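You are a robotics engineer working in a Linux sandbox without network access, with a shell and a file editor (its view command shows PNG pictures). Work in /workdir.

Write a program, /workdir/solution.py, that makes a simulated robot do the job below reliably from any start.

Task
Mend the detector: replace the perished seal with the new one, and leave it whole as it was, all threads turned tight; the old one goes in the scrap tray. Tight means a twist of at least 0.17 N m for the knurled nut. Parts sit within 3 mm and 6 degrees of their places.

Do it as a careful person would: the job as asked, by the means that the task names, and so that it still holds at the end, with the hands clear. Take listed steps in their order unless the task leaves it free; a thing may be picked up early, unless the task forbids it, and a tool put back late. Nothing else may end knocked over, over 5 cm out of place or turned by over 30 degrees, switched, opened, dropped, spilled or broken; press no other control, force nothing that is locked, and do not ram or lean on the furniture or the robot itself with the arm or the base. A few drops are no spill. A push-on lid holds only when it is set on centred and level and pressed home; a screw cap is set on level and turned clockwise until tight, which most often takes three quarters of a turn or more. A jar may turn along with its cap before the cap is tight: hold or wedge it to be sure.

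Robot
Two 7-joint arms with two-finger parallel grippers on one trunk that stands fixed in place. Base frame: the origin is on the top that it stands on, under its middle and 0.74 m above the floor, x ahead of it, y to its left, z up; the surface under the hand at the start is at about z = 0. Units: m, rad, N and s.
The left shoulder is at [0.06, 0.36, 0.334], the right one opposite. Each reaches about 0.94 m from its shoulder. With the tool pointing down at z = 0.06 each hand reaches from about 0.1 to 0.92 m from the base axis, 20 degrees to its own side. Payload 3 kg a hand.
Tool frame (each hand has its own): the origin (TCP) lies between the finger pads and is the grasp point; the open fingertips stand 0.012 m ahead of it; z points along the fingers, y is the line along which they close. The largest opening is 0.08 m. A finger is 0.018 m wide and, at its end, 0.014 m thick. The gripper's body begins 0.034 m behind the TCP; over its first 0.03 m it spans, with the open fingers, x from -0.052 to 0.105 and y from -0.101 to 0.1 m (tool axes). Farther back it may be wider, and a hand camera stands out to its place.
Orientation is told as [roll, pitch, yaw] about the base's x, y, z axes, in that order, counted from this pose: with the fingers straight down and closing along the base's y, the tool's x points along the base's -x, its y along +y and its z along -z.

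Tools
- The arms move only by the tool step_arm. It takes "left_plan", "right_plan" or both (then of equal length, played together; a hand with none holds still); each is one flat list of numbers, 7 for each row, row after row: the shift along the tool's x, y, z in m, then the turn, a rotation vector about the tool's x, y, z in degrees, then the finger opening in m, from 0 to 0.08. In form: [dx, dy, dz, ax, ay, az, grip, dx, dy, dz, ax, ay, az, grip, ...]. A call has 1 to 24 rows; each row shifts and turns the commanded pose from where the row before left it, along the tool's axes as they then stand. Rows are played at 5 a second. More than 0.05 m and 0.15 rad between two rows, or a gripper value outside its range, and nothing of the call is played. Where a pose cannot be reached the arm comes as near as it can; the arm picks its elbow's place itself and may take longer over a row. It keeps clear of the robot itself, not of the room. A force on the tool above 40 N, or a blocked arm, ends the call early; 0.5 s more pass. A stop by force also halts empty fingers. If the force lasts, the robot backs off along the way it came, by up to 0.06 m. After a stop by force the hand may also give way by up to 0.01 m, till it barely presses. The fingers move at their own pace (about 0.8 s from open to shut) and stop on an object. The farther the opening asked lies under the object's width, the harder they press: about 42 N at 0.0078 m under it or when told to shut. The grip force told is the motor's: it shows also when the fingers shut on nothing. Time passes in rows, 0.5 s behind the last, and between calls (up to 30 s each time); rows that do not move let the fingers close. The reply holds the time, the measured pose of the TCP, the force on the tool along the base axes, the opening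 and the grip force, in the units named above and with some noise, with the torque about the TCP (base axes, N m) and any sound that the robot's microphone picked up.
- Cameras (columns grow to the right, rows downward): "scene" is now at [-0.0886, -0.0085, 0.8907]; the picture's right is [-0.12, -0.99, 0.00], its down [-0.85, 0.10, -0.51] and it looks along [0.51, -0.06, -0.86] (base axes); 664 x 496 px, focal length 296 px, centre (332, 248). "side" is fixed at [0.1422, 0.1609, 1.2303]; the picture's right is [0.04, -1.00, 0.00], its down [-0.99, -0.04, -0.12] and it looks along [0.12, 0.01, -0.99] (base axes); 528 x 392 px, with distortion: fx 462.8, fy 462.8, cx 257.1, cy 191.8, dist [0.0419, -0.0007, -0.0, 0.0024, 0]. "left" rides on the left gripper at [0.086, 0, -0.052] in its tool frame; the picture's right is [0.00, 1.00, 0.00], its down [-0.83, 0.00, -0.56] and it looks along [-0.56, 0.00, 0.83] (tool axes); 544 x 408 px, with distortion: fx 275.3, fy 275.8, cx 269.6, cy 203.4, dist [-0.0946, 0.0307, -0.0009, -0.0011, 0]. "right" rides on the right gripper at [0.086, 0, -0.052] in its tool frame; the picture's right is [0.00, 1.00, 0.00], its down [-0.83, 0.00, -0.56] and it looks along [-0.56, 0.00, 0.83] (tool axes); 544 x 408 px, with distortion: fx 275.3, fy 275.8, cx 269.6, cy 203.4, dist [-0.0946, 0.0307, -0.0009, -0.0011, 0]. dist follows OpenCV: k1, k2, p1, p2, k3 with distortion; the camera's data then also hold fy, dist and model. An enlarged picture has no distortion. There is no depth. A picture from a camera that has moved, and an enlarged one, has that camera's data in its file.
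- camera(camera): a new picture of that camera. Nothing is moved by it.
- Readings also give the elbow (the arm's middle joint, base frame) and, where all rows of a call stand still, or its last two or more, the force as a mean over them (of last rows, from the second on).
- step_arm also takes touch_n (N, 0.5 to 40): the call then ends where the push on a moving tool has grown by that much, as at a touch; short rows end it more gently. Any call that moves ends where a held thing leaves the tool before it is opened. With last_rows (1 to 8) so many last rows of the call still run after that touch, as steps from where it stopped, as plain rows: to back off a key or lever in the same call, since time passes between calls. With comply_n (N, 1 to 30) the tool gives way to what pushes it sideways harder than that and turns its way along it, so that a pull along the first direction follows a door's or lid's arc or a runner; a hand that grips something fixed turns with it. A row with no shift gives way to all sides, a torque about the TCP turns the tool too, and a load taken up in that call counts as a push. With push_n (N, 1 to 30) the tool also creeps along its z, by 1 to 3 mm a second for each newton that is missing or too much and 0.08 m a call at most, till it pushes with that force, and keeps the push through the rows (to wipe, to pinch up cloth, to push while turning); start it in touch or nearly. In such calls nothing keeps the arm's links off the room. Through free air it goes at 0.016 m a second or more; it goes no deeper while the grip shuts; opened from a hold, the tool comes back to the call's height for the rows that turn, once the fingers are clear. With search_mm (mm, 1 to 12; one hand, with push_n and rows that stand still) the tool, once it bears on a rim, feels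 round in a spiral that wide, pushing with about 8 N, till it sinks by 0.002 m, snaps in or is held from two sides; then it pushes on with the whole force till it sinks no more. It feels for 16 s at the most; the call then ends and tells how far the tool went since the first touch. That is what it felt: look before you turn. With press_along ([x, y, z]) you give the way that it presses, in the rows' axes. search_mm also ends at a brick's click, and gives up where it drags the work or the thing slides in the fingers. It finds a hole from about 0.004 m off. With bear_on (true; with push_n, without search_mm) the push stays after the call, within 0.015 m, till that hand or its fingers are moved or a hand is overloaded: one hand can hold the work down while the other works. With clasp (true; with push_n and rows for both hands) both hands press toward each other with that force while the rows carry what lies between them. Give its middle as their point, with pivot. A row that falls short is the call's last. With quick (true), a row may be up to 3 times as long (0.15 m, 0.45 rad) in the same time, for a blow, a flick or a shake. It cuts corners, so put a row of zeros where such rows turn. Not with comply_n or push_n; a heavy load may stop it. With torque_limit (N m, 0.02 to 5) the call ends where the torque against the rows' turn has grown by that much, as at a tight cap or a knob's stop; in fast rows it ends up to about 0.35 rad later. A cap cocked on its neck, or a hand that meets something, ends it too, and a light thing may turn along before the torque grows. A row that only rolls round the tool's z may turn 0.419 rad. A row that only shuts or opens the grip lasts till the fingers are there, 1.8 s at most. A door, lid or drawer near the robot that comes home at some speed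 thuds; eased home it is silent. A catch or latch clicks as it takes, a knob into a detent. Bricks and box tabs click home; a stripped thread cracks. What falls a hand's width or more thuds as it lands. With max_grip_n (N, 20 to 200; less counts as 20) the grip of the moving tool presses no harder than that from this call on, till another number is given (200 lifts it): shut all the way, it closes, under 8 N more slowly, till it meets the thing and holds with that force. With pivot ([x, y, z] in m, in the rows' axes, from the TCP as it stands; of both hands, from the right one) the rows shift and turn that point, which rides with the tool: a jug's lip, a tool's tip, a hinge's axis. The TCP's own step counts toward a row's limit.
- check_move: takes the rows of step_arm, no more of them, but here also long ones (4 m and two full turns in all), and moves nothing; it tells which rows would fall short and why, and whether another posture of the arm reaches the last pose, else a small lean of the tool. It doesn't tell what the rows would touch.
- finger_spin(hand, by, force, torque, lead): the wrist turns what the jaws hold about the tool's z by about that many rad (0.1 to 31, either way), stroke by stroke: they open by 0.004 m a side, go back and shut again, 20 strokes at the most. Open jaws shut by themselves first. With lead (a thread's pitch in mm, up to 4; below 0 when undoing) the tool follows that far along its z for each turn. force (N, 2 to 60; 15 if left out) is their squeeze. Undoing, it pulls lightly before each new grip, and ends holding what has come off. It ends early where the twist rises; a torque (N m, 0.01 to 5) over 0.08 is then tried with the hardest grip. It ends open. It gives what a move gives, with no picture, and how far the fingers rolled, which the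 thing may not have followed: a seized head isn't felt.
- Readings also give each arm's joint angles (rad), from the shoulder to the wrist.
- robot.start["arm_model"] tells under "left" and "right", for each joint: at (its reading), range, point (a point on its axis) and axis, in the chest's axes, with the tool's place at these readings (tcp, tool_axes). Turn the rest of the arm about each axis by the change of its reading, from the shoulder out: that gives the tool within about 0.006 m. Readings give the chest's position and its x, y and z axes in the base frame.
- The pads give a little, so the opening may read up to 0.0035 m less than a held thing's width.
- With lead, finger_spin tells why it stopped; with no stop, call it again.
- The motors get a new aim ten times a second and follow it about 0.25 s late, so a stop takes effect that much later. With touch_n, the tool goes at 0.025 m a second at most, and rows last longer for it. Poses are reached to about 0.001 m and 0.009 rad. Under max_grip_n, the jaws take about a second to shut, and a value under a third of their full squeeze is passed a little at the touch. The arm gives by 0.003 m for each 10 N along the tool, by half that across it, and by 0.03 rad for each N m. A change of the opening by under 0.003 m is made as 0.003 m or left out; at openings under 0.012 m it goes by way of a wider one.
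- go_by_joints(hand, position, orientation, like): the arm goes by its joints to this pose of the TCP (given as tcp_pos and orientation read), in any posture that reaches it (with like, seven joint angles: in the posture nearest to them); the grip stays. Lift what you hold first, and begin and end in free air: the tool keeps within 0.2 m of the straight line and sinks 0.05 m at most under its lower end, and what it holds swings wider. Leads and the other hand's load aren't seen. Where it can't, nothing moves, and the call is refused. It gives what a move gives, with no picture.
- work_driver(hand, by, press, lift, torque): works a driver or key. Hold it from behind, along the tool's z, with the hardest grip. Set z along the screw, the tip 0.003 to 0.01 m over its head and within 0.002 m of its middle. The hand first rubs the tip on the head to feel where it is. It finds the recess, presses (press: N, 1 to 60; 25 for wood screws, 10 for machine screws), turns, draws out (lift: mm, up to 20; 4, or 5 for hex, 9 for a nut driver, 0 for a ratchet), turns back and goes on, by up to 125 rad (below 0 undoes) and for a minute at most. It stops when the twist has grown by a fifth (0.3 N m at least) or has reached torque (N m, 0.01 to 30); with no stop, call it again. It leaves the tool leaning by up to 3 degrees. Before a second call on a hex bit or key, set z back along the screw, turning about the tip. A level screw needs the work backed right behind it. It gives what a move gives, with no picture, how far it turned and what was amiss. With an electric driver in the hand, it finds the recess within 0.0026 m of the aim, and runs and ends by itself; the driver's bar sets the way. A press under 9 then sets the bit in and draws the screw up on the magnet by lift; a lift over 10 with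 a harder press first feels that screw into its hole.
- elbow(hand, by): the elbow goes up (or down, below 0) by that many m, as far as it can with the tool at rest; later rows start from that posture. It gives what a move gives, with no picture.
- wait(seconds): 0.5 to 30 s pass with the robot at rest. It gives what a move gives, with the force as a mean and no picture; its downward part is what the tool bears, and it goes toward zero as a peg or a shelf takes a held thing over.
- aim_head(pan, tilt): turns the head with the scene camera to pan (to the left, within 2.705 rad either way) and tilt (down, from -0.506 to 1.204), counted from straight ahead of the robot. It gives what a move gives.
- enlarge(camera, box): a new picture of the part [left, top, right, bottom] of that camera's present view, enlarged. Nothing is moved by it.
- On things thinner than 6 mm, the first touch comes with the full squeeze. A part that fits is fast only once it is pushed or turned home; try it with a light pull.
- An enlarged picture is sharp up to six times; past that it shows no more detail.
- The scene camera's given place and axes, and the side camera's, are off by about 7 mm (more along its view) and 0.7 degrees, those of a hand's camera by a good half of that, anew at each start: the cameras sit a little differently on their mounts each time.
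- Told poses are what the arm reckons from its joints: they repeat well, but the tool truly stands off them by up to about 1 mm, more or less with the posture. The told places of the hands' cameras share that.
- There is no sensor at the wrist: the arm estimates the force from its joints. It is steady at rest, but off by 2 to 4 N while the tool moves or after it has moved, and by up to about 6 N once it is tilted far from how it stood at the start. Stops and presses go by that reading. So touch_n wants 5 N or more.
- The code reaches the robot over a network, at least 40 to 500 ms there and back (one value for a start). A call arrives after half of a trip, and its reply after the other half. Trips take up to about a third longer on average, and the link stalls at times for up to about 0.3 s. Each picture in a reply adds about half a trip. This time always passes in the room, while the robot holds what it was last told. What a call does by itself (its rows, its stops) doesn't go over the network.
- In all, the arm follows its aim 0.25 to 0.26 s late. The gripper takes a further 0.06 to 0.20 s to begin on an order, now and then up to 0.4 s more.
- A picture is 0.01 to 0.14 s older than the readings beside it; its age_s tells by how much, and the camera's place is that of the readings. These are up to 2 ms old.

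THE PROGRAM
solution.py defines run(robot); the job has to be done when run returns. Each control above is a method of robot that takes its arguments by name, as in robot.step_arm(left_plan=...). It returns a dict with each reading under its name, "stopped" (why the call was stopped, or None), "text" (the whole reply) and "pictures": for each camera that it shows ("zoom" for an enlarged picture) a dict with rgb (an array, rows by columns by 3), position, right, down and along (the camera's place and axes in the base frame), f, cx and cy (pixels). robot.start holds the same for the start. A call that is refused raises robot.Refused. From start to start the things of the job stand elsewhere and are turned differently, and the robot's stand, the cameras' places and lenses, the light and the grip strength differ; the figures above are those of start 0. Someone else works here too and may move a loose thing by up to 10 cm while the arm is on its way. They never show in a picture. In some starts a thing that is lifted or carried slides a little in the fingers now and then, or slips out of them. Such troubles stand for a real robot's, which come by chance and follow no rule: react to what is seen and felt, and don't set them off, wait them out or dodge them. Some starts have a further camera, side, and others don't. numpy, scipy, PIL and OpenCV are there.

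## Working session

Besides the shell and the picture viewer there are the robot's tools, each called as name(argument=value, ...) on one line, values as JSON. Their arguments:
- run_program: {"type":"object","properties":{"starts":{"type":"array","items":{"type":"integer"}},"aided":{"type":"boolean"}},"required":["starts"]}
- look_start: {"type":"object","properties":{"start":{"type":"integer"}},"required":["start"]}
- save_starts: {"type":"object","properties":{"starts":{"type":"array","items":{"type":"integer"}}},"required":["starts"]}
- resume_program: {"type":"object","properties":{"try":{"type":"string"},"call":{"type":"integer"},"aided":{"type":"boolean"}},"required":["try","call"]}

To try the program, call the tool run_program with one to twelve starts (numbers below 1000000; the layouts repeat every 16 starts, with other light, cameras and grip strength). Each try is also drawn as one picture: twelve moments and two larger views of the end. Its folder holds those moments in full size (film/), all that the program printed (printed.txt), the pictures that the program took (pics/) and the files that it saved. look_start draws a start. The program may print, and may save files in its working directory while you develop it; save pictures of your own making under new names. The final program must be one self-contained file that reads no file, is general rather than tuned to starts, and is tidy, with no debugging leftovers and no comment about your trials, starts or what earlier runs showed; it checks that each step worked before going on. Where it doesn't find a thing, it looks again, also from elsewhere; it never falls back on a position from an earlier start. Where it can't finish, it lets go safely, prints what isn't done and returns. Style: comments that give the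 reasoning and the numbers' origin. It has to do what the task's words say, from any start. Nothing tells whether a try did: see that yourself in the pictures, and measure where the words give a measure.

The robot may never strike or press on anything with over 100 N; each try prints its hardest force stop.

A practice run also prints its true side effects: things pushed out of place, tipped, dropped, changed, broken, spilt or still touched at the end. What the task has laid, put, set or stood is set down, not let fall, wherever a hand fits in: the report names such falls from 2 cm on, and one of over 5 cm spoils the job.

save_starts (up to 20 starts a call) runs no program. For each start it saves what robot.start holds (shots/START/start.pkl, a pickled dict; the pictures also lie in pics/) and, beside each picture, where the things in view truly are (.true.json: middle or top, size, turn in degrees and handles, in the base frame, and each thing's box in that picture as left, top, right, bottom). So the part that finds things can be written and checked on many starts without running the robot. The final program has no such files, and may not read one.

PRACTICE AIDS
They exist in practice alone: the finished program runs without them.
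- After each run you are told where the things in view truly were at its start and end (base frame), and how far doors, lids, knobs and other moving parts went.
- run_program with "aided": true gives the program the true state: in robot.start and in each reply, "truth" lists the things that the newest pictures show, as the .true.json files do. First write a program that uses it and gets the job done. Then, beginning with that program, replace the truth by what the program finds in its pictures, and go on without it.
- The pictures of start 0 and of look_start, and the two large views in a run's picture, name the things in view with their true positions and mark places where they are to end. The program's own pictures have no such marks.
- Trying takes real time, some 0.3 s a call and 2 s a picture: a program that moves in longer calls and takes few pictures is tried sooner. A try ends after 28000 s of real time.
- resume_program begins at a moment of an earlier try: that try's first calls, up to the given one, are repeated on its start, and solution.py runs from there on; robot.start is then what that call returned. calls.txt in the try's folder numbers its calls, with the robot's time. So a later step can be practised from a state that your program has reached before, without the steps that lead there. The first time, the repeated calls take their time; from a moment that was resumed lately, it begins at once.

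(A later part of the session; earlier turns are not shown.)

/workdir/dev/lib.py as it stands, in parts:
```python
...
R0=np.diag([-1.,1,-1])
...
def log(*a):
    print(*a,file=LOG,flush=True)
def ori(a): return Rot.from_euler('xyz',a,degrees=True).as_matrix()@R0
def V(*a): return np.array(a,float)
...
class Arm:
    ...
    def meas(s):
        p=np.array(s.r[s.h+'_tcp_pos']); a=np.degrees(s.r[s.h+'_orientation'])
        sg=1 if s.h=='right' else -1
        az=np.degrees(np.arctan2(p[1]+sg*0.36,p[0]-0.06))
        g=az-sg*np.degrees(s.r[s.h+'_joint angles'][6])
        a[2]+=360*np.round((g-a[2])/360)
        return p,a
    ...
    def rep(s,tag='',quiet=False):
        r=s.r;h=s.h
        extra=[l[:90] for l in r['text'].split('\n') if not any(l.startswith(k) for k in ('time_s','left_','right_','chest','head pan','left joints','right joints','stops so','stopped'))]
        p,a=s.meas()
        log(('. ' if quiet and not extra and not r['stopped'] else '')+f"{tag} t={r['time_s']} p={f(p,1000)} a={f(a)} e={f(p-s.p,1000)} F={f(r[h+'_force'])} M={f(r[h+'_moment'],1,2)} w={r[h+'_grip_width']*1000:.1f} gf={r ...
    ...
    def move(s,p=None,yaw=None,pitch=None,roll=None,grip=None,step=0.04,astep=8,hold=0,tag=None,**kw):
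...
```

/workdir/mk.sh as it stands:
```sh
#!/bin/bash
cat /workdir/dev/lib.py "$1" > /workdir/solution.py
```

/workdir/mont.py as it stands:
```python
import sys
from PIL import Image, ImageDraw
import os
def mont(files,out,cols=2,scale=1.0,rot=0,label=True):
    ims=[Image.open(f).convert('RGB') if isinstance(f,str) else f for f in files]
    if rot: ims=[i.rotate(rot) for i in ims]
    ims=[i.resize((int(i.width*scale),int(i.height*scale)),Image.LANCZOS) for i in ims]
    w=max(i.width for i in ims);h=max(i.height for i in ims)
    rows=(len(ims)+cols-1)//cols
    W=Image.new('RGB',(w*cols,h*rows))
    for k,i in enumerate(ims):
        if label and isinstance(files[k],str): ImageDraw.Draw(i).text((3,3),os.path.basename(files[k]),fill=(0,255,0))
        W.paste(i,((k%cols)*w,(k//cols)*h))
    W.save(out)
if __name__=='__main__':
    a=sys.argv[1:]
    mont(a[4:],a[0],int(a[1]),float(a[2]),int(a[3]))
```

run_program(starts=[1,2,4,5,6,7,8,9,10,13,14,15], aided=true)

```text
start 1: the program ran to its end; ended at 22 s after 17 calls; force stops 0; side effects: none; picture: runs/027_start1/film.png
truly, at the start (base frame, m): detector float middle [0.235, 0.14, 0.073], turned -90.0 degrees; seal middle [0.188, -0.008, 0.006], turned 86.0 degrees; sight tube middle [0.235, 0.14, 0.094], turned -90.0 degrees; vent head middle [0.235, 0.14, 0.164], turned -90.0 degrees; knurled nut middle [0.235, 0.181, 0.163], turned -90.0 degrees; knurled nut middle [0.235, 0.099, 0.163], turned -90.0 degrees; perished seal middle [0.235, 0.14, 0.048], turned -90.0 degrees; scrap tray top [0.252, -0.234, 0.004], turned -127.0 degrees; leaflet middle [0.501, 0.371, 0.133], turned -82.0 degrees
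truly, at the end (base frame, m): detector float middle [0.235, 0.14, 0.073], turned -90.0 degrees; seal middle [0.188, -0.008, 0.006], turned 86.0 degrees; sight tube middle [0.235, 0.14, 0.094], turned -90.0 degrees; top gasket middle [0.235, 0.14, 0.135], turned -90.0 degrees; vent head middle [0.235, 0.14, 0.164], turned -90.0 degrees; knurled nut middle [0.235, 0.181, 0.163], turned -90.0 degrees; knurled nut middle [0.235, 0.099, 0.163], turned -90.0 degrees; perished seal middle [0.235, 0.14, 0.048], turned -90.0 degrees; scrap tray top [0.252, -0.234, 0.004], turned -127.0 degrees; leaflet middle [0.501, 0.371, 0.133], turned -82.0 degrees

start 2: the program crashed; ended at 12 s after 11 calls; force stops 0; side effects: none; picture: runs/027_start2/film.png
truly, at the start (base frame, m): seal middle [0.247, 0.027, 0.006], turned -32.0 degrees; sight tube middle [0.185, 0.19, 0.094], turned -90.0 degrees; vent head middle [0.185, 0.19, 0.164], turned -90.0 degrees; knurled nut middle [0.185, 0.231, 0.163], turned -90.0 degrees; knurled nut middle [0.185, 0.149, 0.163], turned -90.0 degrees; perished seal middle [0.185, 0.19, 0.048], turned -90.0 degrees; scrap tray top [0.235, -0.208, 0.004], turned -103.0 degrees; leaflet middle [0.391, 0.514, 0.133], turned -89.0 degrees
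truly, at the end (base frame, m): detector float middle [0.185, 0.19, 0.073], turned -90.0 degrees; seal middle [0.247, 0.027, 0.006], turned -32.0 degrees; sight tube middle [0.185, 0.19, 0.094], turned -90.0 degrees; top gasket middle [0.185, 0.19, 0.135], turned -90.0 degrees; vent head middle [0.185, 0.19, 0.164], turned -90.0 degrees; knurled nut middle [0.185, 0.231, 0.163], turned -90.0 degrees; knurled nut middle [0.185, 0.149, 0.163], turned -90.0 degrees; perished seal middle [0.185, 0.19, 0.048], turned -90.0 degrees; scrap tray top [0.235, -0.208, 0.004], turned -103.0 degrees; leaflet middle [0.391, 0.514, 0.133], turned -89.0 degrees
Traceback (most recent call last):
  File "solution.py", line 105, in run
    A.move(yaw=psi,hold=1,tag='v'); shot('lo','right',[120,140,420,365])
    ~~~~~~^^^^^^^^^^^^^^^^^^^^^^^^
  File "solution.py", line 52, in move
    s.rep(tag or 'move',tag is None); s.check(kw)
                                      ~~~~~~~^^^^
  File "solution.py", line 41, in check
    if 'out of reach' in s.r['text'] or (s.r['stopped'] and not ('touch_n' in kw or 'torque_limit' in kw)): raise SystemError('abort')
                                                                                                            ^^^^^^^^^^^^^^^^^^^^^^^^^^
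SystemError: abort

start 4: the program ran to its end; ended at 20 s after 17 calls; force stops 0; side effects: none; picture: runs/027_start4/film.png
truly, at the start (base frame, m): detector float middle [0.335, 0.14, 0.073], turned -90.0 degrees; seal middle [0.223, -0.002, 0.006], turned 125.0 degrees; sight tube middle [0.335, 0.14, 0.094], turned -90.0 degrees; vent head middle [0.335, 0.14, 0.164], turned -90.0 degrees; knurled nut middle [0.335, 0.181, 0.163], turned -90.0 degrees; knurled nut middle [0.335, 0.099, 0.163], turned -90.0 degrees; perished seal middle [0.335, 0.14, 0.048], turned -90.0 degrees; scrap tray top [0.459, -0.102, 0.004], turned -64.0 degrees; leaflet middle [0.561, 0.325, 0.133], turned -74.0 degrees; scrap tray middle [0.459, -0.102, 0.011], turned -64.0 degrees
truly, at the end (base frame, m): detector float middle [0.335, 0.14, 0.073], turned -90.0 degrees; seal middle [0.223, -0.002, 0.006], turned 125.0 degrees; sight tube middle [0.335, 0.14, 0.094], turned -90.0 degrees; top gasket middle [0.335, 0.14, 0.135], turned -90.0 degrees; vent head middle [0.335, 0.14, 0.164], turned -90.0 degrees; knurled nut middle [0.335, 0.181, 0.163], turned -90.0 degrees; knurled nut middle [0.335, 0.099, 0.163], turned -90.0 degrees; perished seal middle [0.335, 0.14, 0.048], turned -90.0 degrees; scrap tray top [0.459, -0.102, 0.004], turned -64.0 degrees; leaflet middle [0.561, 0.325, 0.133], turned -74.0 degrees; scrap tray middle [0.459, -0.102, 0.011], turned -64.0 degrees

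start 5: the program ran to its end; ended at 17 s after 17 calls; force stops 0; side effects: none; picture: runs/027_start5/film.png
truly, at the start (base frame, m): detector float middle [0.335, 0.14, 0.073], turned -90.0 degrees; seal middle [0.201, 0.096, 0.006], turned -109.0 degrees; sight tube middle [0.335, 0.14, 0.094], turned -90.0 degrees; vent head middle [0.335, 0.14, 0.164], turned -90.0 degrees; knurled nut middle [0.335, 0.181, 0.163], turned -90.0 degrees; knurled nut middle [0.335, 0.099, 0.163], turned -90.0 degrees; perished seal middle [0.335, 0.14, 0.048], turned -90.0 degrees; scrap tray top [0.238, -0.081, 0.004], turned -129.0 degrees; leaflet middle [0.543, 0.429, 0.133], turned -90.0 degrees
truly, at the end (base frame, m): detector float middle [0.335, 0.14, 0.073], turned -90.0 degrees; seal middle [0.201, 0.096, 0.006], turned -109.0 degrees; sight tube middle [0.335, 0.14, 0.094], turned -90.0 degrees; top gasket middle [0.335, 0.14, 0.135], turned -90.0 degrees; vent head middle [0.335, 0.14, 0.164], turned -90.0 degrees; knurled nut middle [0.335, 0.181, 0.163], turned -90.0 degrees; knurled nut middle [0.335, 0.099, 0.163], turned -90.0 degrees; perished seal middle [0.335, 0.14, 0.048], turned -90.0 degrees; scrap tray top [0.238, -0.081, 0.004], turned -129.0 degrees; scrap tray middle [0.238, -0.081, 0.011], turned -129.0 degrees; leaflet middle [0.543, 0.429, 0.133], turned -90.0 degrees

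start 6: the program ran to its end; ended at 19 s after 17 calls; force stops 0; side effects: none; picture: runs/027_start6/film.png
truly, at the start (base frame, m): detector float middle [0.335, 0.14, 0.073], turned -90.0 degrees; seal middle [0.353, -0.003, 0.006], turned -176.0 degrees; sight tube middle [0.335, 0.14, 0.094], turned -90.0 degrees; vent head middle [0.335, 0.14, 0.164], turned -90.0 degrees; knurled nut middle [0.335, 0.181, 0.163], turned -90.0 degrees; knurled nut middle [0.335, 0.099, 0.163], turned -90.0 degrees; perished seal middle [0.335, 0.14, 0.048], turned -90.0 degrees; scrap tray top [0.398, -0.196, 0.004], turned -112.0 degrees; leaflet middle [0.502, 0.358, 0.133], turned -83.0 degrees; scrap tray middle [0.398, -0.196, 0.011], turned -112.0 degrees
truly, at the end (base frame, m): detector float middle [0.335, 0.14, 0.073], turned -90.0 degrees; seal middle [0.353, -0.003, 0.006], turned -176.0 degrees; sight tube middle [0.335, 0.14, 0.094], turned -90.0 degrees; top gasket middle [0.335, 0.14, 0.135], turned -90.0 degrees; vent head middle [0.335, 0.14, 0.164], turned -90.0 degrees; knurled nut middle [0.335, 0.181, 0.163], turned -90.0 degrees; knurled nut middle [0.335, 0.099, 0.163], turned -90.0 degrees; perished seal middle [0.335, 0.14, 0.048], turned -90.0 degrees; scrap tray top [0.398, -0.196, 0.004], turned -112.0 degrees; leaflet middle [0.502, 0.358, 0.133], turned -83.0 degrees

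start 7: the program ran to its end; ended at 18 s after 17 calls; force stops 0; side effects: none; picture: runs/027_start7/film.png
truly, at the start (base frame, m): detector float middle [0.235, 0.09, 0.073], turned -90.0 degrees; seal middle [0.319, 0.058, 0.006], turned 2.0 degrees; sight tube middle [0.235, 0.09, 0.094], turned -90.0 degrees; vent head middle [0.235, 0.09, 0.164], turned -90.0 degrees; knurled nut middle [0.235, 0.131, 0.163], turned -90.0 degrees; knurled nut middle [0.235, 0.049, 0.163], turned -90.0 degrees; perished seal middle [0.235, 0.09, 0.048], turned -90.0 degrees; scrap tray top [0.356, -0.121, 0.004], turned 94.0 degrees; leaflet middle [0.468, 0.362, 0.133], turned -89.0 degrees
truly, at the end (base frame, m): detector float middle [0.235, 0.09, 0.073], turned -90.0 degrees; seal middle [0.319, 0.058, 0.006], turned 2.0 degrees; sight tube middle [0.235, 0.09, 0.094], turned -90.0 degrees; top gasket middle [0.235, 0.09, 0.135], turned -90.0 degrees; vent head middle [0.235, 0.09, 0.164], turned -90.0 degrees; knurled nut middle [0.235, 0.131, 0.163], turned -90.0 degrees; knurled nut middle [0.235, 0.049, 0.163], turned -90.0 degrees; perished seal middle [0.235, 0.09, 0.048], turned -90.0 degrees; scrap tray top [0.356, -0.121, 0.004], turned 94.0 degrees; scrap tray middle [0.356, -0.121, 0.011], turned 94.0 degrees; leaflet middle [0.468, 0.362, 0.133], turned -89.0 degrees

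start 8: the program ran to its end; ended at 19 s after 17 calls; force stops 0; side effects: none; picture: runs/027_start8/film.png
truly, at the start (base frame, m): detector float middle [0.285, 0.19, 0.073], turned -90.0 degrees; seal middle [0.359, -0.008, 0.006], turned -118.0 degrees; sight tube middle [0.285, 0.19, 0.094], turned -90.0 degrees; vent head middle [0.285, 0.19, 0.164], turned -90.0 degrees; knurled nut middle [0.285, 0.231, 0.163], turned -90.0 degrees; knurled nut middle [0.285, 0.149, 0.163], turned -90.0 degrees; perished seal middle [0.285, 0.19, 0.048], turned -90.0 degrees; scrap tray top [0.211, -0.176, 0.004], turned -86.0 degrees; leaflet middle [0.54, 0.567, 0.133], turned -84.0 degrees
truly, at the end (base frame, m): detector float middle [0.285, 0.19, 0.073], turned -90.0 degrees; seal middle [0.359, -0.008, 0.006], turned -118.0 degrees; sight tube middle [0.285, 0.19, 0.094], turned -90.0 degrees; top gasket middle [0.285, 0.19, 0.135], turned -90.0 degrees; vent head middle [0.285, 0.19, 0.164], turned -90.0 degrees; knurled nut middle [0.285, 0.231, 0.163], turned -90.0 degrees; knurled nut middle [0.285, 0.149, 0.163], turned -90.0 degrees; perished seal middle [0.285, 0.19, 0.048], turned -90.0 degrees; scrap tray top [0.211, -0.176, 0.004], turned -86.0 degrees

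start 9: the program crashed; ended at 6 s after 6 calls; force stops 0; side effects: none; picture: runs/027_start9/film.png
truly, at the start (base frame, m): seal middle [0.167, -0.024, 0.006], turned -51.0 degrees; sight tube middle [0.135, 0.14, 0.094], turned -90.0 degrees; vent head middle [0.135, 0.14, 0.164], turned -90.0 degrees; knurled nut middle [0.135, 0.181, 0.163], turned -90.0 degrees; knurled nut middle [0.135, 0.099, 0.163], turned -90.0 degrees; perished seal middle [0.135, 0.14, 0.048], turned -90.0 degrees; scrap tray top [0.166, -0.179, 0.004], turned -68.0 degrees; leaflet middle [0.364, 0.443, 0.133], turned -107.0 degrees
truly, at the end (base frame, m): detector float middle [0.135, 0.14, 0.073], turned -90.0 degrees; seal middle [0.167, -0.024, 0.006], turned -51.0 degrees; sight tube middle [0.135, 0.14, 0.094], turned -90.0 degrees; vent head middle [0.135, 0.14, 0.164], turned -90.0 degrees; knurled nut middle [0.135, 0.181, 0.163], turned -90.0 degrees; knurled nut middle [0.135, 0.099, 0.163], turned -90.0 degrees; perished seal middle [0.135, 0.14, 0.048], turned -90.0 degrees; scrap tray top [0.166, -0.179, 0.004], turned -68.0 degrees; leaflet middle [0.364, 0.443, 0.133], turned -107.0 degrees; scrap tray middle [0.166, -0.179, 0.011], turned -68.0 degrees
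Traceback (most recent call last):
  File "solution.py", line 103, in run
    A.move(C+V(0,0,0.31),yaw=psi-90,hold=1,tag='v'); shot('hi','right',[0,0,544,408]); shot('hiz','right',[170,100,370,250])
    ~~~~~~^^^^^^^^^^^^^^^^^^^^^^^^^^^^^^^^^^^^^^^^^
  File "solution.py", line 52, in move
    s.rep(tag or 'move',tag is None); s.check(kw)
                                      ~~~~~~~^^^^
  File "solution.py", line 41, in check
    if 'out of reach' in s.r['text'] or (s.r['stopped'] and not ('touch_n' in kw or 'torque_limit' in kw)): raise SystemError('abort')
                                                                                                            ^^^^^^^^^^^^^^^^^^^^^^^^^^
SystemError: abort

start 10: the program ran to its end; ended at 19 s after 17 calls; force stops 0; side effects: none; picture: runs/027_start10/film.png
truly, at the start (base frame, m): detector float middle [0.335, 0.14, 0.073], turned -90.0 degrees; seal middle [0.436, 0.147, 0.006], turned -113.0 degrees; sight tube middle [0.335, 0.14, 0.094], turned -90.0 degrees; vent head middle [0.335, 0.14, 0.164], turned -90.0 degrees; knurled nut middle [0.335, 0.181, 0.163], turned -90.0 degrees; knurled nut middle [0.335, 0.099, 0.163], turned -90.0 degrees; perished seal middle [0.335, 0.14, 0.048], turned -90.0 degrees; scrap tray top [0.394, -0.249, 0.004], turned -51.0 degrees; leaflet middle [0.606, 0.392, 0.133], turned -94.0 degrees
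truly, at the end (base frame, m): detector float middle [0.335, 0.14, 0.073], turned -90.0 degrees; seal middle [0.436, 0.147, 0.006], turned -113.0 degrees; sight tube middle [0.335, 0.14, 0.094], turned -90.0 degrees; top gasket middle [0.335, 0.14, 0.135], turned -90.0 degrees; vent head middle [0.335, 0.14, 0.164], turned -90.0 degrees; knurled nut middle [0.335, 0.181, 0.163], turned -90.0 degrees; knurled nut middle [0.335, 0.099, 0.163], turned -90.0 degrees; perished seal middle [0.335, 0.14, 0.048], turned -90.0 degrees; scrap tray top [0.394, -0.249, 0.004], turned -51.0 degrees; leaflet middle [0.606, 0.392, 0.133], turned -94.0 degrees

start 13: the program ran to its end; ended at 19 s after 17 calls; force stops 0; side effects: none; picture: runs/027_start13/film.png
truly, at the start (base frame, m): seal middle [0.299, -0.037, 0.006], turned -156.0 degrees; sight tube middle [0.265, 0.074, 0.094], turned -135.0 degrees; vent head middle [0.265, 0.074, 0.164], turned -135.0 degrees; knurled nut middle [0.294, 0.103, 0.163], turned -135.0 degrees; knurled nut middle [0.236, 0.045, 0.163], turned -135.0 degrees; perished seal middle [0.265, 0.074, 0.048], turned -135.0 degrees; scrap tray top [0.138, -0.086, 0.004], turned -148.0 degrees; leaflet middle [0.614, 0.026, 0.133], turned -135.0 degrees
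truly, at the end (base frame, m): detector float middle [0.265, 0.074, 0.073], turned -135.0 degrees; seal middle [0.299, -0.037, 0.006], turned -156.0 degrees; sight tube middle [0.265, 0.074, 0.094], turned -135.0 degrees; top gasket middle [0.265, 0.074, 0.135], turned -135.0 degrees; vent head middle [0.265, 0.074, 0.164], turned -135.0 degrees; knurled nut middle [0.294, 0.103, 0.163], turned -135.0 degrees; knurled nut middle [0.236, 0.045, 0.163], turned -135.0 degrees; perished seal middle [0.265, 0.074, 0.048], turned -135.0 degrees; scrap tray top [0.138, -0.086, 0.004], turned -148.0 degrees; scrap tray middle [0.138, -0.086, 0.011], turned -148.0 degrees; leaflet middle [0.614, 0.026, 0.133], turned -135.0 degrees

start 14: the program crashed; ended at 9 s after 11 calls; force stops 0; side effects: none; picture: runs/027_start14/film.png
truly, at the start (base frame, m): detector float middle [0.185, 0.19, 0.073], turned -90.0 degrees; seal middle [0.288, 0.078, 0.006], turned 22.0 degrees; sight tube middle [0.185, 0.19, 0.094], turned -90.0 degrees; vent head middle [0.185, 0.19, 0.164], turned -90.0 degrees; knurled nut middle [0.185, 0.231, 0.163], turned -90.0 degrees; knurled nut middle [0.185, 0.149, 0.163], turned -90.0 degrees; perished seal middle [0.185, 0.19, 0.048], turned -90.0 degrees; scrap tray top [0.161, -0.17, 0.004], turned -126.0 degrees; leaflet middle [0.448, 0.422, 0.133], turned -81.0 degrees
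truly, at the end (base frame, m): detector float middle [0.185, 0.19, 0.073], turned -90.0 degrees; seal middle [0.288, 0.078, 0.006], turned 22.0 degrees; sight tube middle [0.185, 0.19, 0.094], turned -90.0 degrees; top gasket middle [0.185, 0.19, 0.135], turned -90.0 degrees; vent head middle [0.185, 0.19, 0.164], turned -90.0 degrees; knurled nut middle [0.185, 0.231, 0.163], turned -90.0 degrees; knurled nut middle [0.185, 0.149, 0.163], turned -90.0 degrees; perished seal middle [0.185, 0.19, 0.048], turned -90.0 degrees; scrap tray top [0.161, -0.17, 0.004], turned -126.0 degrees; leaflet middle [0.448, 0.422, 0.133], turned -81.0 degrees; scrap tray middle [0.161, -0.17, 0.011], turned -126.0 degrees
Traceback (most recent call last):
  File "solution.py", line 105, in run
    A.move(yaw=psi,hold=1,tag='v'); shot('lo','right',[120,140,420,365])
    ~~~~~~^^^^^^^^^^^^^^^^^^^^^^^^
  File "solution.py", line 52, in move
    s.rep(tag or 'move',tag is None); s.check(kw)
                                      ~~~~~~~^^^^
  File "solution.py", line 41, in check
    if 'out of reach' in s.r['text'] or (s.r['stopped'] and not ('touch_n' in kw or 'torque_limit' in kw)): raise SystemError('abort')
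                                                                                                            ^^^^^^^^^^^^^^^^^^^^^^^^^^
SystemError: abort

start 15: the program ran to its end; ended at 21 s after 17 calls; force stops 0; side effects: none; picture: runs/027_start15/film.png
truly, at the start (base frame, m): detector float middle [0.335, 0.14, 0.073], turned -90.0 degrees; seal middle [0.139, 0.008, 0.006], turned -134.0 degrees; sight tube middle [0.335, 0.14, 0.094], turned -90.0 degrees; vent head middle [0.335, 0.14, 0.164], turned -90.0 degrees; knurled nut middle [0.335, 0.181, 0.163], turned -90.0 degrees; knurled nut middle [0.335, 0.099, 0.163], turned -90.0 degrees; perished seal middle [0.335, 0.14, 0.048], turned -90.0 degrees; scrap tray top [0.291, -0.192, 0.004], turned -57.0 degrees; leaflet middle [0.507, 0.492, 0.133], turned -72.0 degrees; scrap tray middle [0.291, -0.192, 0.011], turned -57.0 degrees
truly, at the end (base frame, m): detector float middle [0.335, 0.14, 0.073], turned -90.0 degrees; seal middle [0.139, 0.008, 0.006], turned -134.0 degrees; sight tube middle [0.335, 0.14, 0.094], turned -90.0 degrees; top gasket middle [0.335, 0.14, 0.135], turned -90.0 degrees; vent head middle [0.335, 0.14, 0.164], turned -90.0 degrees; knurled nut middle [0.335, 0.181, 0.163], turned -90.0 degrees; knurled nut middle [0.335, 0.099, 0.163], turned -90.0 degrees; perished seal middle [0.335, 0.14, 0.048], turned -90.0 degrees; scrap tray top [0.291, -0.192, 0.004], turned -57.0 degrees; leaflet middle [0.507, 0.492, 0.133], turned -72.0 degrees
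```

```bash
cd /workdir; ls runs | tail -13; cat runs/*_start9/log.txt | cut -c1-900
```

```text
025_start0
027_start1
027_start10
027_start13
027_start14
027_start15
027_start2
027_start4
027_start5
027_start6
027_start7
027_start8
027_start9
. move t=1.4 p=[299.9 619.4 499.6] a=[-0.1 -0.1 0.0] e=[-0.1 -0.6 -0.4] F=[-0.6 1.7 0.4] M=[-0.36 -0.01 -0.03] w=80.1 gf=0.1 q=[-0.53 -0.65 -0.21 2.24 -0.12 1.55 -0.69]  
dict_keys(['stopped', 'text', 'time_s', 'left_tcp_pos', 'left_orientation', 'left_force', 'left_moment', 'left_grip_width', 'left_grip_force', 'left_joint angles', 'left_elbow', 'right_tcp_pos', 'right_orientation', 'right_force', 'right_moment', 'right_grip_width', 'right_grip_force', 'right_joint angles', 'right_elbow', 'chest position', 'chest axes', 'head pan, tilt', 'truth', 'pictures']) dict_keys([])
{'stopped': None, 'text': "right hand would fall short: row 3 (row 3: the arm would meet the robot's body; short by 0.779 m and 0.0 rad; no clear posture reaches the last pose from here)", 'right hand would fall short': "row 3 (row 3: the arm would meet the robot's body; short by 0.779 m and 0.0 rad; no clear posture reaches the last pose from here)", 'truth': [{'name': 'detector float', 'centre': [0.135, 0.14, 0.073], 'size': [0.03, 0.03, 0.062], 'yaw': -90.0, 'tilt': 0, 'foot_top_z': [0.042, 0.104]}, {'name': 'seal', 'centre': [0.167, -0.024, 0.006], 'size': [0.054, 0.054, 0.012], 'yaw': -51.0, 'tilt': 0, 'foot_top_z': [0.0, 0.012]}, {'name': 'sight tube', 'centre': [0.135, 0.14, 0.094], 'size': [0.05, 0.05, 0.08], 'yaw': -90.0, 'tilt': 0, 'foot_top_z': [0.054, 0.134]}, {'name': 'vent head', 'centre': [0.135, 0.14, 0.164], 'size': [0.108, 0.052, 0.042], 'yaw': -90.0, 'tilt': 0, 'foot_t
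{'stopped': None, 'text': 'every row is in reach', 'every row is in reach': '', 'truth': [{'name': 'detector float', 'centre': [0.135, 0.14, 0.073], 'size': [0.03, 0.03, 0.062], 'yaw': -90.0, 'tilt': 0, 'foot_top_z': [0.042, 0.104]}, {'name': 'seal', 'centre': [0.167, -0.024, 0.006], 'size': [0.054, 0.054, 0.012], 'yaw': -51.0, 'tilt': 0, 'foot_top_z': [0.0, 0.012]}, {'name': 'sight tube', 'centre': [0.135, 0.14, 0.094], 'size': [0.05, 0.05, 0.08], 'yaw': -90.0, 'tilt': 0, 'foot_top_z': [0.054, 0.134]}, {'name': 'vent head', 'centre': [0.135, 0.14, 0.164], 'size': [0.108, 0.052, 0.042], 'yaw': -90.0, 'tilt': 0, 'foot_top_z': [0.143, 0.185]}, {'name': 'knurled nut', 'centre': [0.135, 0.181, 0.163], 'size': [0.025, 0.025, 0.016], 'yaw': -90.0, 'tilt': 0, 'foot_top_z': [0.155, 0.171]}, {'name': 'knurled nut', 'centre': [0.135, 0.099, 0.163], 'size': [0.025, 0.025, 0.016], 'yaw': -90.0, 'til
v t=5.5 p=[160.0 135.7 313.0] a=[0.1 0.0 -0.1] e=[25.0 -4.3 3.0] F=[1.1 0.0 -0.1] M=[0.16 0.11 0.00] w=50.0 gf=0.0 q=[0.98 -0.11 0.39 2.24 0.05 1.00 1.33]  ['right hand out of reach, approached as far as the arm can: row 9 (row 9: the arm would mee']
```

```bash
cd /workdir; for s in 2 14; do grep -v '^{' runs/027_start$s/log.txt | grep -v dict_keys | cut -c1-300; done; ls runs/027_start9 runs/027_start9/film; python3 mont.py /tmp/m3.png 3 1 0 $(ls runs/027_start9/film/*.png | tail -1) $(ls runs/027_start2/film/*.png | tail -1) $(ls runs/027_start1/film/*.png | tail -1); python3 -c "
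from PIL import Image; print(Image.open('/tmp/m3.png').size)"
```

```text
. move t=1.5 p=[300.0 620.1 500.0] a=[0.1 -0.1 0.0] e=[0.0 0.1 0.0] F=[1.9 1.4 -0.5] M=[-0.07 0.07 -0.06] w=80.0 gf=0.1 q=[-0.58 -0.65 -0.17 2.24 -0.10 1.54 -0.71]  
v t=7.5 p=[186.3 190.3 309.5] a=[0.1 -0.1 0.1] e=[1.3 0.3 -0.5] F=[0.3 -2.1 0.4] M=[0.32 -0.04 0.20] w=50.1 gf=0.1 q=[1.00 0.07 0.35 2.04 -0.03 1.03 1.37]  
v t=10.4 p=[186.5 190.1 215.1] a=[0.1 0.0 0.1] e=[1.5 0.1 0.1] F=[-2.5 -2.3 2.4] M=[0.26 -0.27 0.05] w=50.1 gf=0.1 q=[1.01 0.21 0.34 2.14 -0.10 0.81 1.41]  
v t=12.2 p=[186.8 190.0 215.3] a=[0.1 -0.1 7.6] e=[1.8 0.0 0.3] F=[-0.4 -0.7 0.3] M=[-0.04 -0.07 0.15] w=50.1 gf=0.0 q=[0.99 0.21 0.36 2.14 -0.10 0.81 1.28]  ['right hand out of reach, approached as far as the arm can: row 2 (row 2: the arm would mee']
. move t=1.8 p=[299.9 620.0 499.3] a=[-0.1 -0.1 0.0] e=[-0.1 0.0 -0.7] F=[-0.7 0.3 -0.2] M=[-0.10 -0.19 -0.09] w=80.0 gf=0.1 q=[-0.53 -0.65 -0.20 2.24 -0.12 1.55 -0.69]  
v t=5.9 p=[184.1 190.0 309.6] a=[-0.1 -0.1 0.2] e=[-0.9 0.0 -0.4] F=[1.1 -0.6 0.1] M=[0.02 0.09 -0.24] w=49.9 gf=0.1 q=[0.93 0.08 0.43 2.04 -0.04 1.03 1.37]  
v t=7.5 p=[185.2 190.3 214.4] a=[0.0 -0.1 0.2] e=[0.2 0.3 -0.6] F=[0.3 0.3 0.2] M=[0.07 -0.09 0.03] w=49.9 gf=0.1 q=[0.94 0.21 0.42 2.14 -0.12 0.81 1.43]  
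v t=8.6 p=[185.2 190.3 214.6] a=[0.0 -0.1 7.9] e=[0.2 0.3 -0.4] F=[0.8 0.9 0.1] M=[-0.35 -0.09 -0.13] w=49.9 gf=0.2 q=[0.92 0.21 0.43 2.14 -0.13 0.81 1.30]  ['right hand out of reach, approached as far as the arm can: row 2 (row 2: the arm would mee']
runs/027_start9:
calls.txt
film
film.png
log.txt
pics
printed.txt
solution.py

runs/027_start9/film:
00_0s.png
01_0s.png
02_0s.png
03_5s.png
04_5s.png
05_5s.png
06_5s.png
07_5s.png
08_5s.png
09_6s.png
10_6s.png
11_6s.png
(1920, 400)
```

View /workdir/runs/027_start2/film.png

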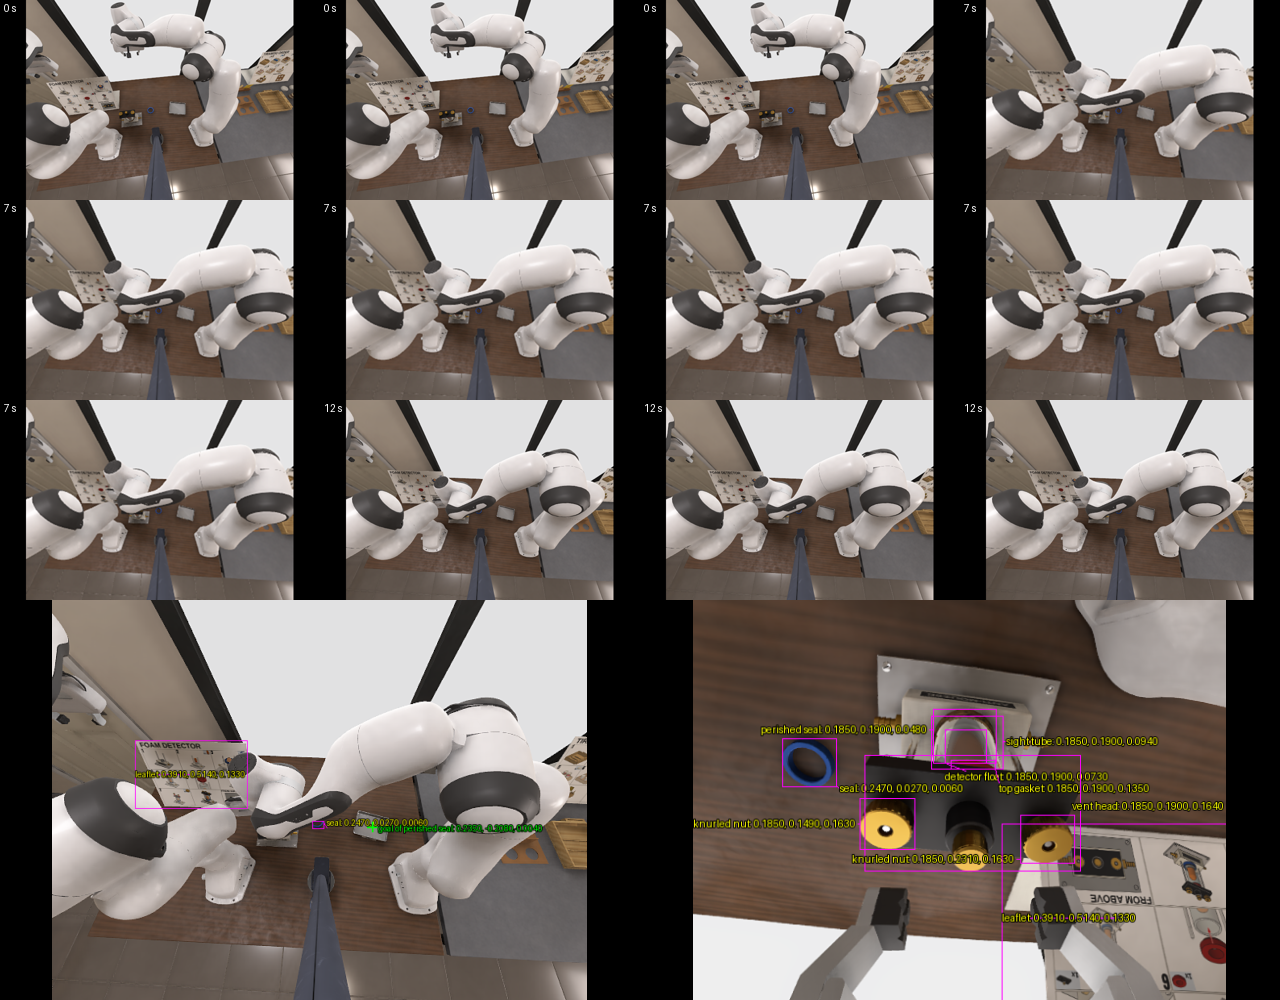

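```bash
cd /workdir; cat > dev/e20.py <<'E'
import re
def fk(start,h,q):
    m=start['arm_model'][h]; R=np.eye(3); t=np.zeros(3)
    for i in range(7):
        a=np.array(m['axis'][i]);a/=np.linalg.norm(a); p=np.array(m['point'][i])
        Ri=Rot.from_rotvec(a*(q[i]-m['at'][i])).as_matrix()
        t=t+R@(p-Ri@p); R=R@Ri
    return R@np.array(m['tcp'])+t+np.array(start['chest position']),R@np.array(m['tool_axes']).T
def run(robot):
    A=Arm(robot,'right',0.03); L=Arm(robot,'left')
    T={t['name']:t for t in robot.start['truth']}
    C=V(*T['vent head']['centre'][:2],0); psi=T['vent head']['yaw']%180
    u=V(np.cos(np.radians(psi)),np.sin(np.radians(psi)),0)
    def chk(way,grip=0.03):
        p,a=A.meas(); rows=[]
        for P,a2 in way:
            Ra,Rb=ori(a),ori(a2)
            rows+=list(Ra.T@(P-p))+list(Rot.from_matrix(Ra.T@Rb).as_rotvec(degrees=True))+[grip]; p,a=P,V(*a2)
        t=robot.check_move(right_plan=[float(x) for x in rows])['text']
        m=re.search(r'short: rows? (\d+)',t)
        return (int(m.group(1)),t[29:130]) if m else (None,'')
    A.move(V(0.33,0.0,0.30),yaw=60)
    az=np.arctan2(C[1]-0.36,C[0]-0.06)
    for name,q in (('back',[-(az+np.pi),0.1,az+np.pi-0.55,1.8,0,1.3,0]),('front',[-az,-0.25,az-0.55,1.8,0,1.3,0])):
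        p,R=fk(robot.start,'left',q)
        e=Rot.from_matrix(R@R0).as_euler('xyz')
        log(name,np.round(q,2),p,e)
        try:
            L.r=robot.go_by_joints(hand='left',position=[float(x) for x in p],orientation=[float(x) for x in e],like=[float(x) for x in q]); L.rep('park')
        except robot.Refused as x: log('refused',x)
        robot.camera(camera='scene')
        for nm,P in (('near',C-0.041*u+V(0,0,0.171)),('far',C+0.041*u+V(0,0,0.171)),('mid73',C+V(0,0,0.072)),('mid215',C+V(0,0,0.215)),('mid31',C+V(0,0,0.30))):
            out=[]
            for sg in (-1,1):
                way=[(V(P[0],P[1],0.23),(0,0,psi)),(P,(0,0,psi))]+[(P,(0,0,psi+sg*10*k)) for k in range(1,12)]
                k,t=chk(way); out.append('ok' if k is None else f'{psi+sg*10*(k-2)}({k}) {t}')
            log('  ',nm,out)
        for D in (psi+38,psi-38):
            d=V(np.cos(np.radians(D)),np.sin(np.radians(D)),0); P=C-0.012*d
            way=[(V(0.33,0.0,0.30),(0,0,(60+D-180)/2)),(V(0.33,0.0,0.30),(0,0,D-180)),(V(0.33,0.0,0.30),(0,40,D-180)),(P+V(0,0,0.21),(0,74,D-180)),(P+V(0,0,0.12),(0,74,D-180)),(P+V(0,0,0.054),(0,74,D-180))]
            log('   B',D,chk(way,0.066))
E
./mk.sh dev/e20.py
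```

```text
(no output)
```

run_program(starts=[2,9,6], aided=true)

```text
start 2: the program ran to its end; ended at 24 s after 29 calls; force stops 0; side effects: none; picture: runs/028_start2/film.png
truly, at the start (base frame, m): seal middle [0.247, 0.027, 0.006], turned -32.0 degrees; sight tube middle [0.185, 0.19, 0.094], turned -90.0 degrees; vent head middle [0.185, 0.19, 0.164], turned -90.0 degrees; knurled nut middle [0.185, 0.231, 0.163], turned -90.0 degrees; knurled nut middle [0.185, 0.149, 0.163], turned -90.0 degrees; perished seal middle [0.185, 0.19, 0.048], turned -90.0 degrees; scrap tray top [0.235, -0.208, 0.004], turned -103.0 degrees; leaflet middle [0.391, 0.514, 0.133], turned -89.0 degrees
truly, at the end (base frame, m): detector float middle [0.185, 0.19, 0.073], turned -90.0 degrees; seal middle [0.247, 0.027, 0.006], turned -32.0 degrees; sight tube middle [0.185, 0.19, 0.094], turned -90.0 degrees; vent head middle [0.185, 0.19, 0.164], turned -90.0 degrees; knurled nut middle [0.185, 0.231, 0.163], turned -90.0 degrees; knurled nut middle [0.185, 0.149, 0.163], turned -90.0 degrees; perished seal middle [0.185, 0.19, 0.048], turned -90.0 degrees; scrap tray top [0.235, -0.208, 0.004], turned -103.0 degrees; scrap tray middle [0.235, -0.208, 0.011], turned -103.0 degrees; leaflet middle [0.391, 0.514, 0.133], turned -89.0 degrees

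start 9: the program ran to its end; ended at 14 s after 29 calls; force stops 0; side effects: none; picture: runs/028_start9/film.png
truly, at the start (base frame, m): seal middle [0.167, -0.024, 0.006], turned -51.0 degrees; sight tube middle [0.135, 0.14, 0.094], turned -90.0 degrees; vent head middle [0.135, 0.14, 0.164], turned -90.0 degrees; knurled nut middle [0.135, 0.181, 0.163], turned -90.0 degrees; knurled nut middle [0.135, 0.099, 0.163], turned -90.0 degrees; perished seal middle [0.135, 0.14, 0.048], turned -90.0 degrees; scrap tray top [0.166, -0.179, 0.004], turned -68.0 degrees; leaflet middle [0.364, 0.443, 0.133], turned -107.0 degrees
truly, at the end (base frame, m): detector float middle [0.135, 0.14, 0.073], turned -90.0 degrees; seal middle [0.167, -0.024, 0.006], turned -51.0 degrees; sight tube middle [0.135, 0.14, 0.094], turned -90.0 degrees; top gasket middle [0.135, 0.14, 0.135], turned -90.0 degrees; vent head middle [0.135, 0.14, 0.164], turned -90.0 degrees; knurled nut middle [0.135, 0.181, 0.163], turned -90.0 degrees; knurled nut middle [0.135, 0.099, 0.163], turned -90.0 degrees; perished seal middle [0.135, 0.14, 0.048], turned -90.0 degrees; scrap tray top [0.166, -0.179, 0.004], turned -68.0 degrees; scrap tray middle [0.166, -0.179, 0.011], turned -68.0 degrees; leaflet middle [0.364, 0.443, 0.133], turned -107.0 degrees

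start 6: the program ran to its end; ended at 19 s after 29 calls; force stops 0; side effects: none; picture: runs/028_start6/film.png
truly, at the start (base frame, m): detector float middle [0.335, 0.14, 0.073], turned -90.0 degrees; seal middle [0.353, -0.003, 0.006], turned -176.0 degrees; sight tube middle [0.335, 0.14, 0.094], turned -90.0 degrees; vent head middle [0.335, 0.14, 0.164], turned -90.0 degrees; knurled nut middle [0.335, 0.181, 0.163], turned -90.0 degrees; knurled nut middle [0.335, 0.099, 0.163], turned -90.0 degrees; perished seal middle [0.335, 0.14, 0.048], turned -90.0 degrees; scrap tray top [0.398, -0.196, 0.004], turned -112.0 degrees; leaflet middle [0.502, 0.358, 0.133], turned -83.0 degrees; scrap tray middle [0.398, -0.196, 0.011], turned -112.0 degrees
truly, at the end (base frame, m): detector float middle [0.335, 0.14, 0.073], turned -90.0 degrees; seal middle [0.353, -0.003, 0.006], turned -176.0 degrees; sight tube middle [0.335, 0.14, 0.094], turned -90.0 degrees; vent head middle [0.335, 0.14, 0.164], turned -90.0 degrees; knurled nut middle [0.335, 0.181, 0.163], turned -90.0 degrees; knurled nut middle [0.335, 0.099, 0.163], turned -90.0 degrees; perished seal middle [0.335, 0.14, 0.048], turned -90.0 degrees; scrap tray top [0.398, -0.196, 0.004], turned -112.0 degrees; scrap tray middle [0.398, -0.196, 0.011], turned -112.0 degrees
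```

```bash
cd /workdir; for s in 2 9 6; do echo == $s; cat $(ls -d runs/*_start$s | tail -1)/log.txt | cut -c1-300; done
```

```text
== 2
. move t=3.1 p=[329.9 0.1 300.4] a=[0.2 -0.2 59.7] e=[-0.1 0.1 0.4] F=[0.3 -1.2 1.0] M=[0.17 -0.07 0.12] w=30.2 gf=0.0 q=[0.73 -0.26 0.20 2.44 0.07 0.96 -0.17]  
back [-2.2   0.1   1.65  1.8   0.    1.3   0.  ] [0.541  0.6676 0.4443] [-0.0998 -0.0497  0.5547]
park t=6.9 p=[540.6 668.0 443.9] a=[-5.9 -2.8 31.8] e=[176.9 103.4 24.0] F=[2.0 0.2 -1.5] M=[0.06 -0.02 -0.21] w=80.0 gf=0.0 q=[-2.18 0.14 1.65 1.80 -0.04 1.30 0.03]  
   near ['ok', 'ok']
   far ['ok', 'ok']
   mid73 ['ok', 'ok']
   mid215 ['ok', 'ok']
   mid31 ['ok', 'ok']
   B 128.0 (None, '')
   B 52.0 (2, "row 2, 3, 4, 5, 6 (row 2: the arm would meet the robot's body; short by 0.0 m and 0.332 rad; no clear")
front [ 0.94 -0.25 -1.49  1.8   0.    1.3   0.  ] [0.5309 0.6811 0.4486] [-0.2497 -0.0609  0.563 ]
park t=18.4 p=[531.2 681.4 448.4] a=[-14.0 -3.6 32.4] e=[167.5 116.8 28.5] F=[1.7 1.0 1.2] M=[0.02 -0.07 -0.21] w=80.0 gf=0.2 q=[0.93 -0.23 -1.49 1.80 0.02 1.30 -0.01]  
   near ['ok', 'ok']
   far ['ok', 'ok']
   mid73 ['ok', 'ok']
   mid215 ['ok', 'ok']
   mid31 ['ok', 'ok']
   B 128.0 (None, '')
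   B 52.0 (2, "row 2, 3, 4, 5, 6 (row 2: the arm would meet the robot's body; short by 0.0 m and 0.332 rad; no clear")
== 9
. move t=2.2 p=[330.0 -0.2 299.9] a=[0.0 -0.2 60.3] e=[0.0 -0.2 -0.1] F=[0.4 0.3 -0.3] M=[-0.10 -0.06 0.07] w=29.7 gf=0.0 q=[0.79 -0.26 0.13 2.44 0.04 0.95 -0.16]  
back [-1.9   0.1   1.35  1.8   0.    1.3   0.  ] [0.5441 0.6683 0.4268] [-0.0976 -0.0195  0.553 ]
park t=5.2 p=[541.6 669.2 421.9] a=[-4.5 -2.1 28.6] e=[155.2 119.7 10.4] F=[-21.3 -7.5 -9.5] M=[1.15 -0.80 -2.27] w=80.1 gf=0.0 q=[-1.84 0.04 1.26 1.83 0.05 1.27 -0.10]  
   near ['ok', 'ok']
   far ['ok', 'ok']
   mid73 ['ok', 'ok']
   mid215 ['ok', 'ok']
   mid31 ['ok', 'ok']
   B 128.0 (None, '')
   B 52.0 (2, "row 2, 3, 4, 5, 6 (row 2: the arm would meet the robot's body; short by 0.0 m and 0.349 rad; no clear")
front [ 1.24 -0.25 -1.79  1.8   0.    1.3   0.  ] [0.5401 0.6799 0.4055] [-0.2438  0.014   0.5534]
park t=12.7 p=[540.5 680.2 405.5] a=[-14.0 0.5 31.8] e=[154.1 130.7 -6.0] F=[0.1 0.6 -1.0] M=[-0.01 0.07 -0.34] w=80.1 gf=0.0 q=[1.25 -0.24 -1.80 1.80 0.01 1.29 -0.01]  
   near ['ok', 'ok']
   far ['ok', 'ok']
   mid73 ['ok', 'ok']
   mid215 ['ok', 'ok']
   mid31 ['ok', 'ok']
   B 128.0 (None, '')
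   B 52.0 (2, "row 2, 3, 4, 5, 6 (row 2: the arm would meet the robot's body; short by 0.0 m and 0.349 rad; no clear")
== 6
. move t=2.4 p=[329.4 -0.3 300.6] a=[0.0 0.2 60.3] e=[-0.6 -0.3 0.6] F=[1.8 -3.1 0.0] M=[0.01 0.04 -0.30] w=30.2 gf=0.1 q=[0.61 -0.27 0.31 2.44 0.10 0.97 -0.20]  
back [-2.47  0.1   1.92  1.8   0.    1.3   0.  ] [0.5383 0.666  0.4588] [-0.0944 -0.0753  0.5555]
park t=6.9 p=[538.4 666.4 459.0] a=[-5.5 -4.1 31.8] e=[53.6 248.7 90.7] F=[-0.3 -0.9 -0.7] M=[0.23 -0.13 -0.16] w=79.9 gf=0.0 q=[-2.34 0.14 1.81 1.80 -0.05 1.31 0.03]  
   near ['ok', 'ok']
   far ['ok', 'ok']
   mid73 ['ok', 'ok']
   mid215 ['ok', 'ok']
   mid31 ['ok', 'ok']
   B 128.0 (None, '')
   B 52.0 (2, "row 2, 3, 4, 5, 6 (row 2: the arm would meet the robot's body; short by 0.0 m and 0.349 rad; another ")
front [ 0.67 -0.25 -1.22  1.8   0.    1.3   0.  ] [0.5221 0.6789 0.4847] [-0.2368 -0.1245  0.5698]
park t=15.7 p=[521.9 678.7 484.7] a=[-13.6 -7.2 32.7] e=[37.1 261.0 116.4] F=[-0.7 -1.1 0.4] M=[0.16 0.05 0.04] w=79.9 gf=0.0 q=[0.65 -0.24 -1.20 1.80 0.02 1.30 -0.01]  
   near ['ok', 'ok']
   far ['ok', 'ok']
   mid73 ['ok', 'ok']
   mid215 ['ok', 'ok']
   mid31 ['ok', 'ok']
   B 128.0 (None, '')
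   B 52.0 (2, "row 2, 3, 4, 5, 6 (row 2: the arm would meet the robot's body; short by 0.0 m and 0.349 rad; another ")
```

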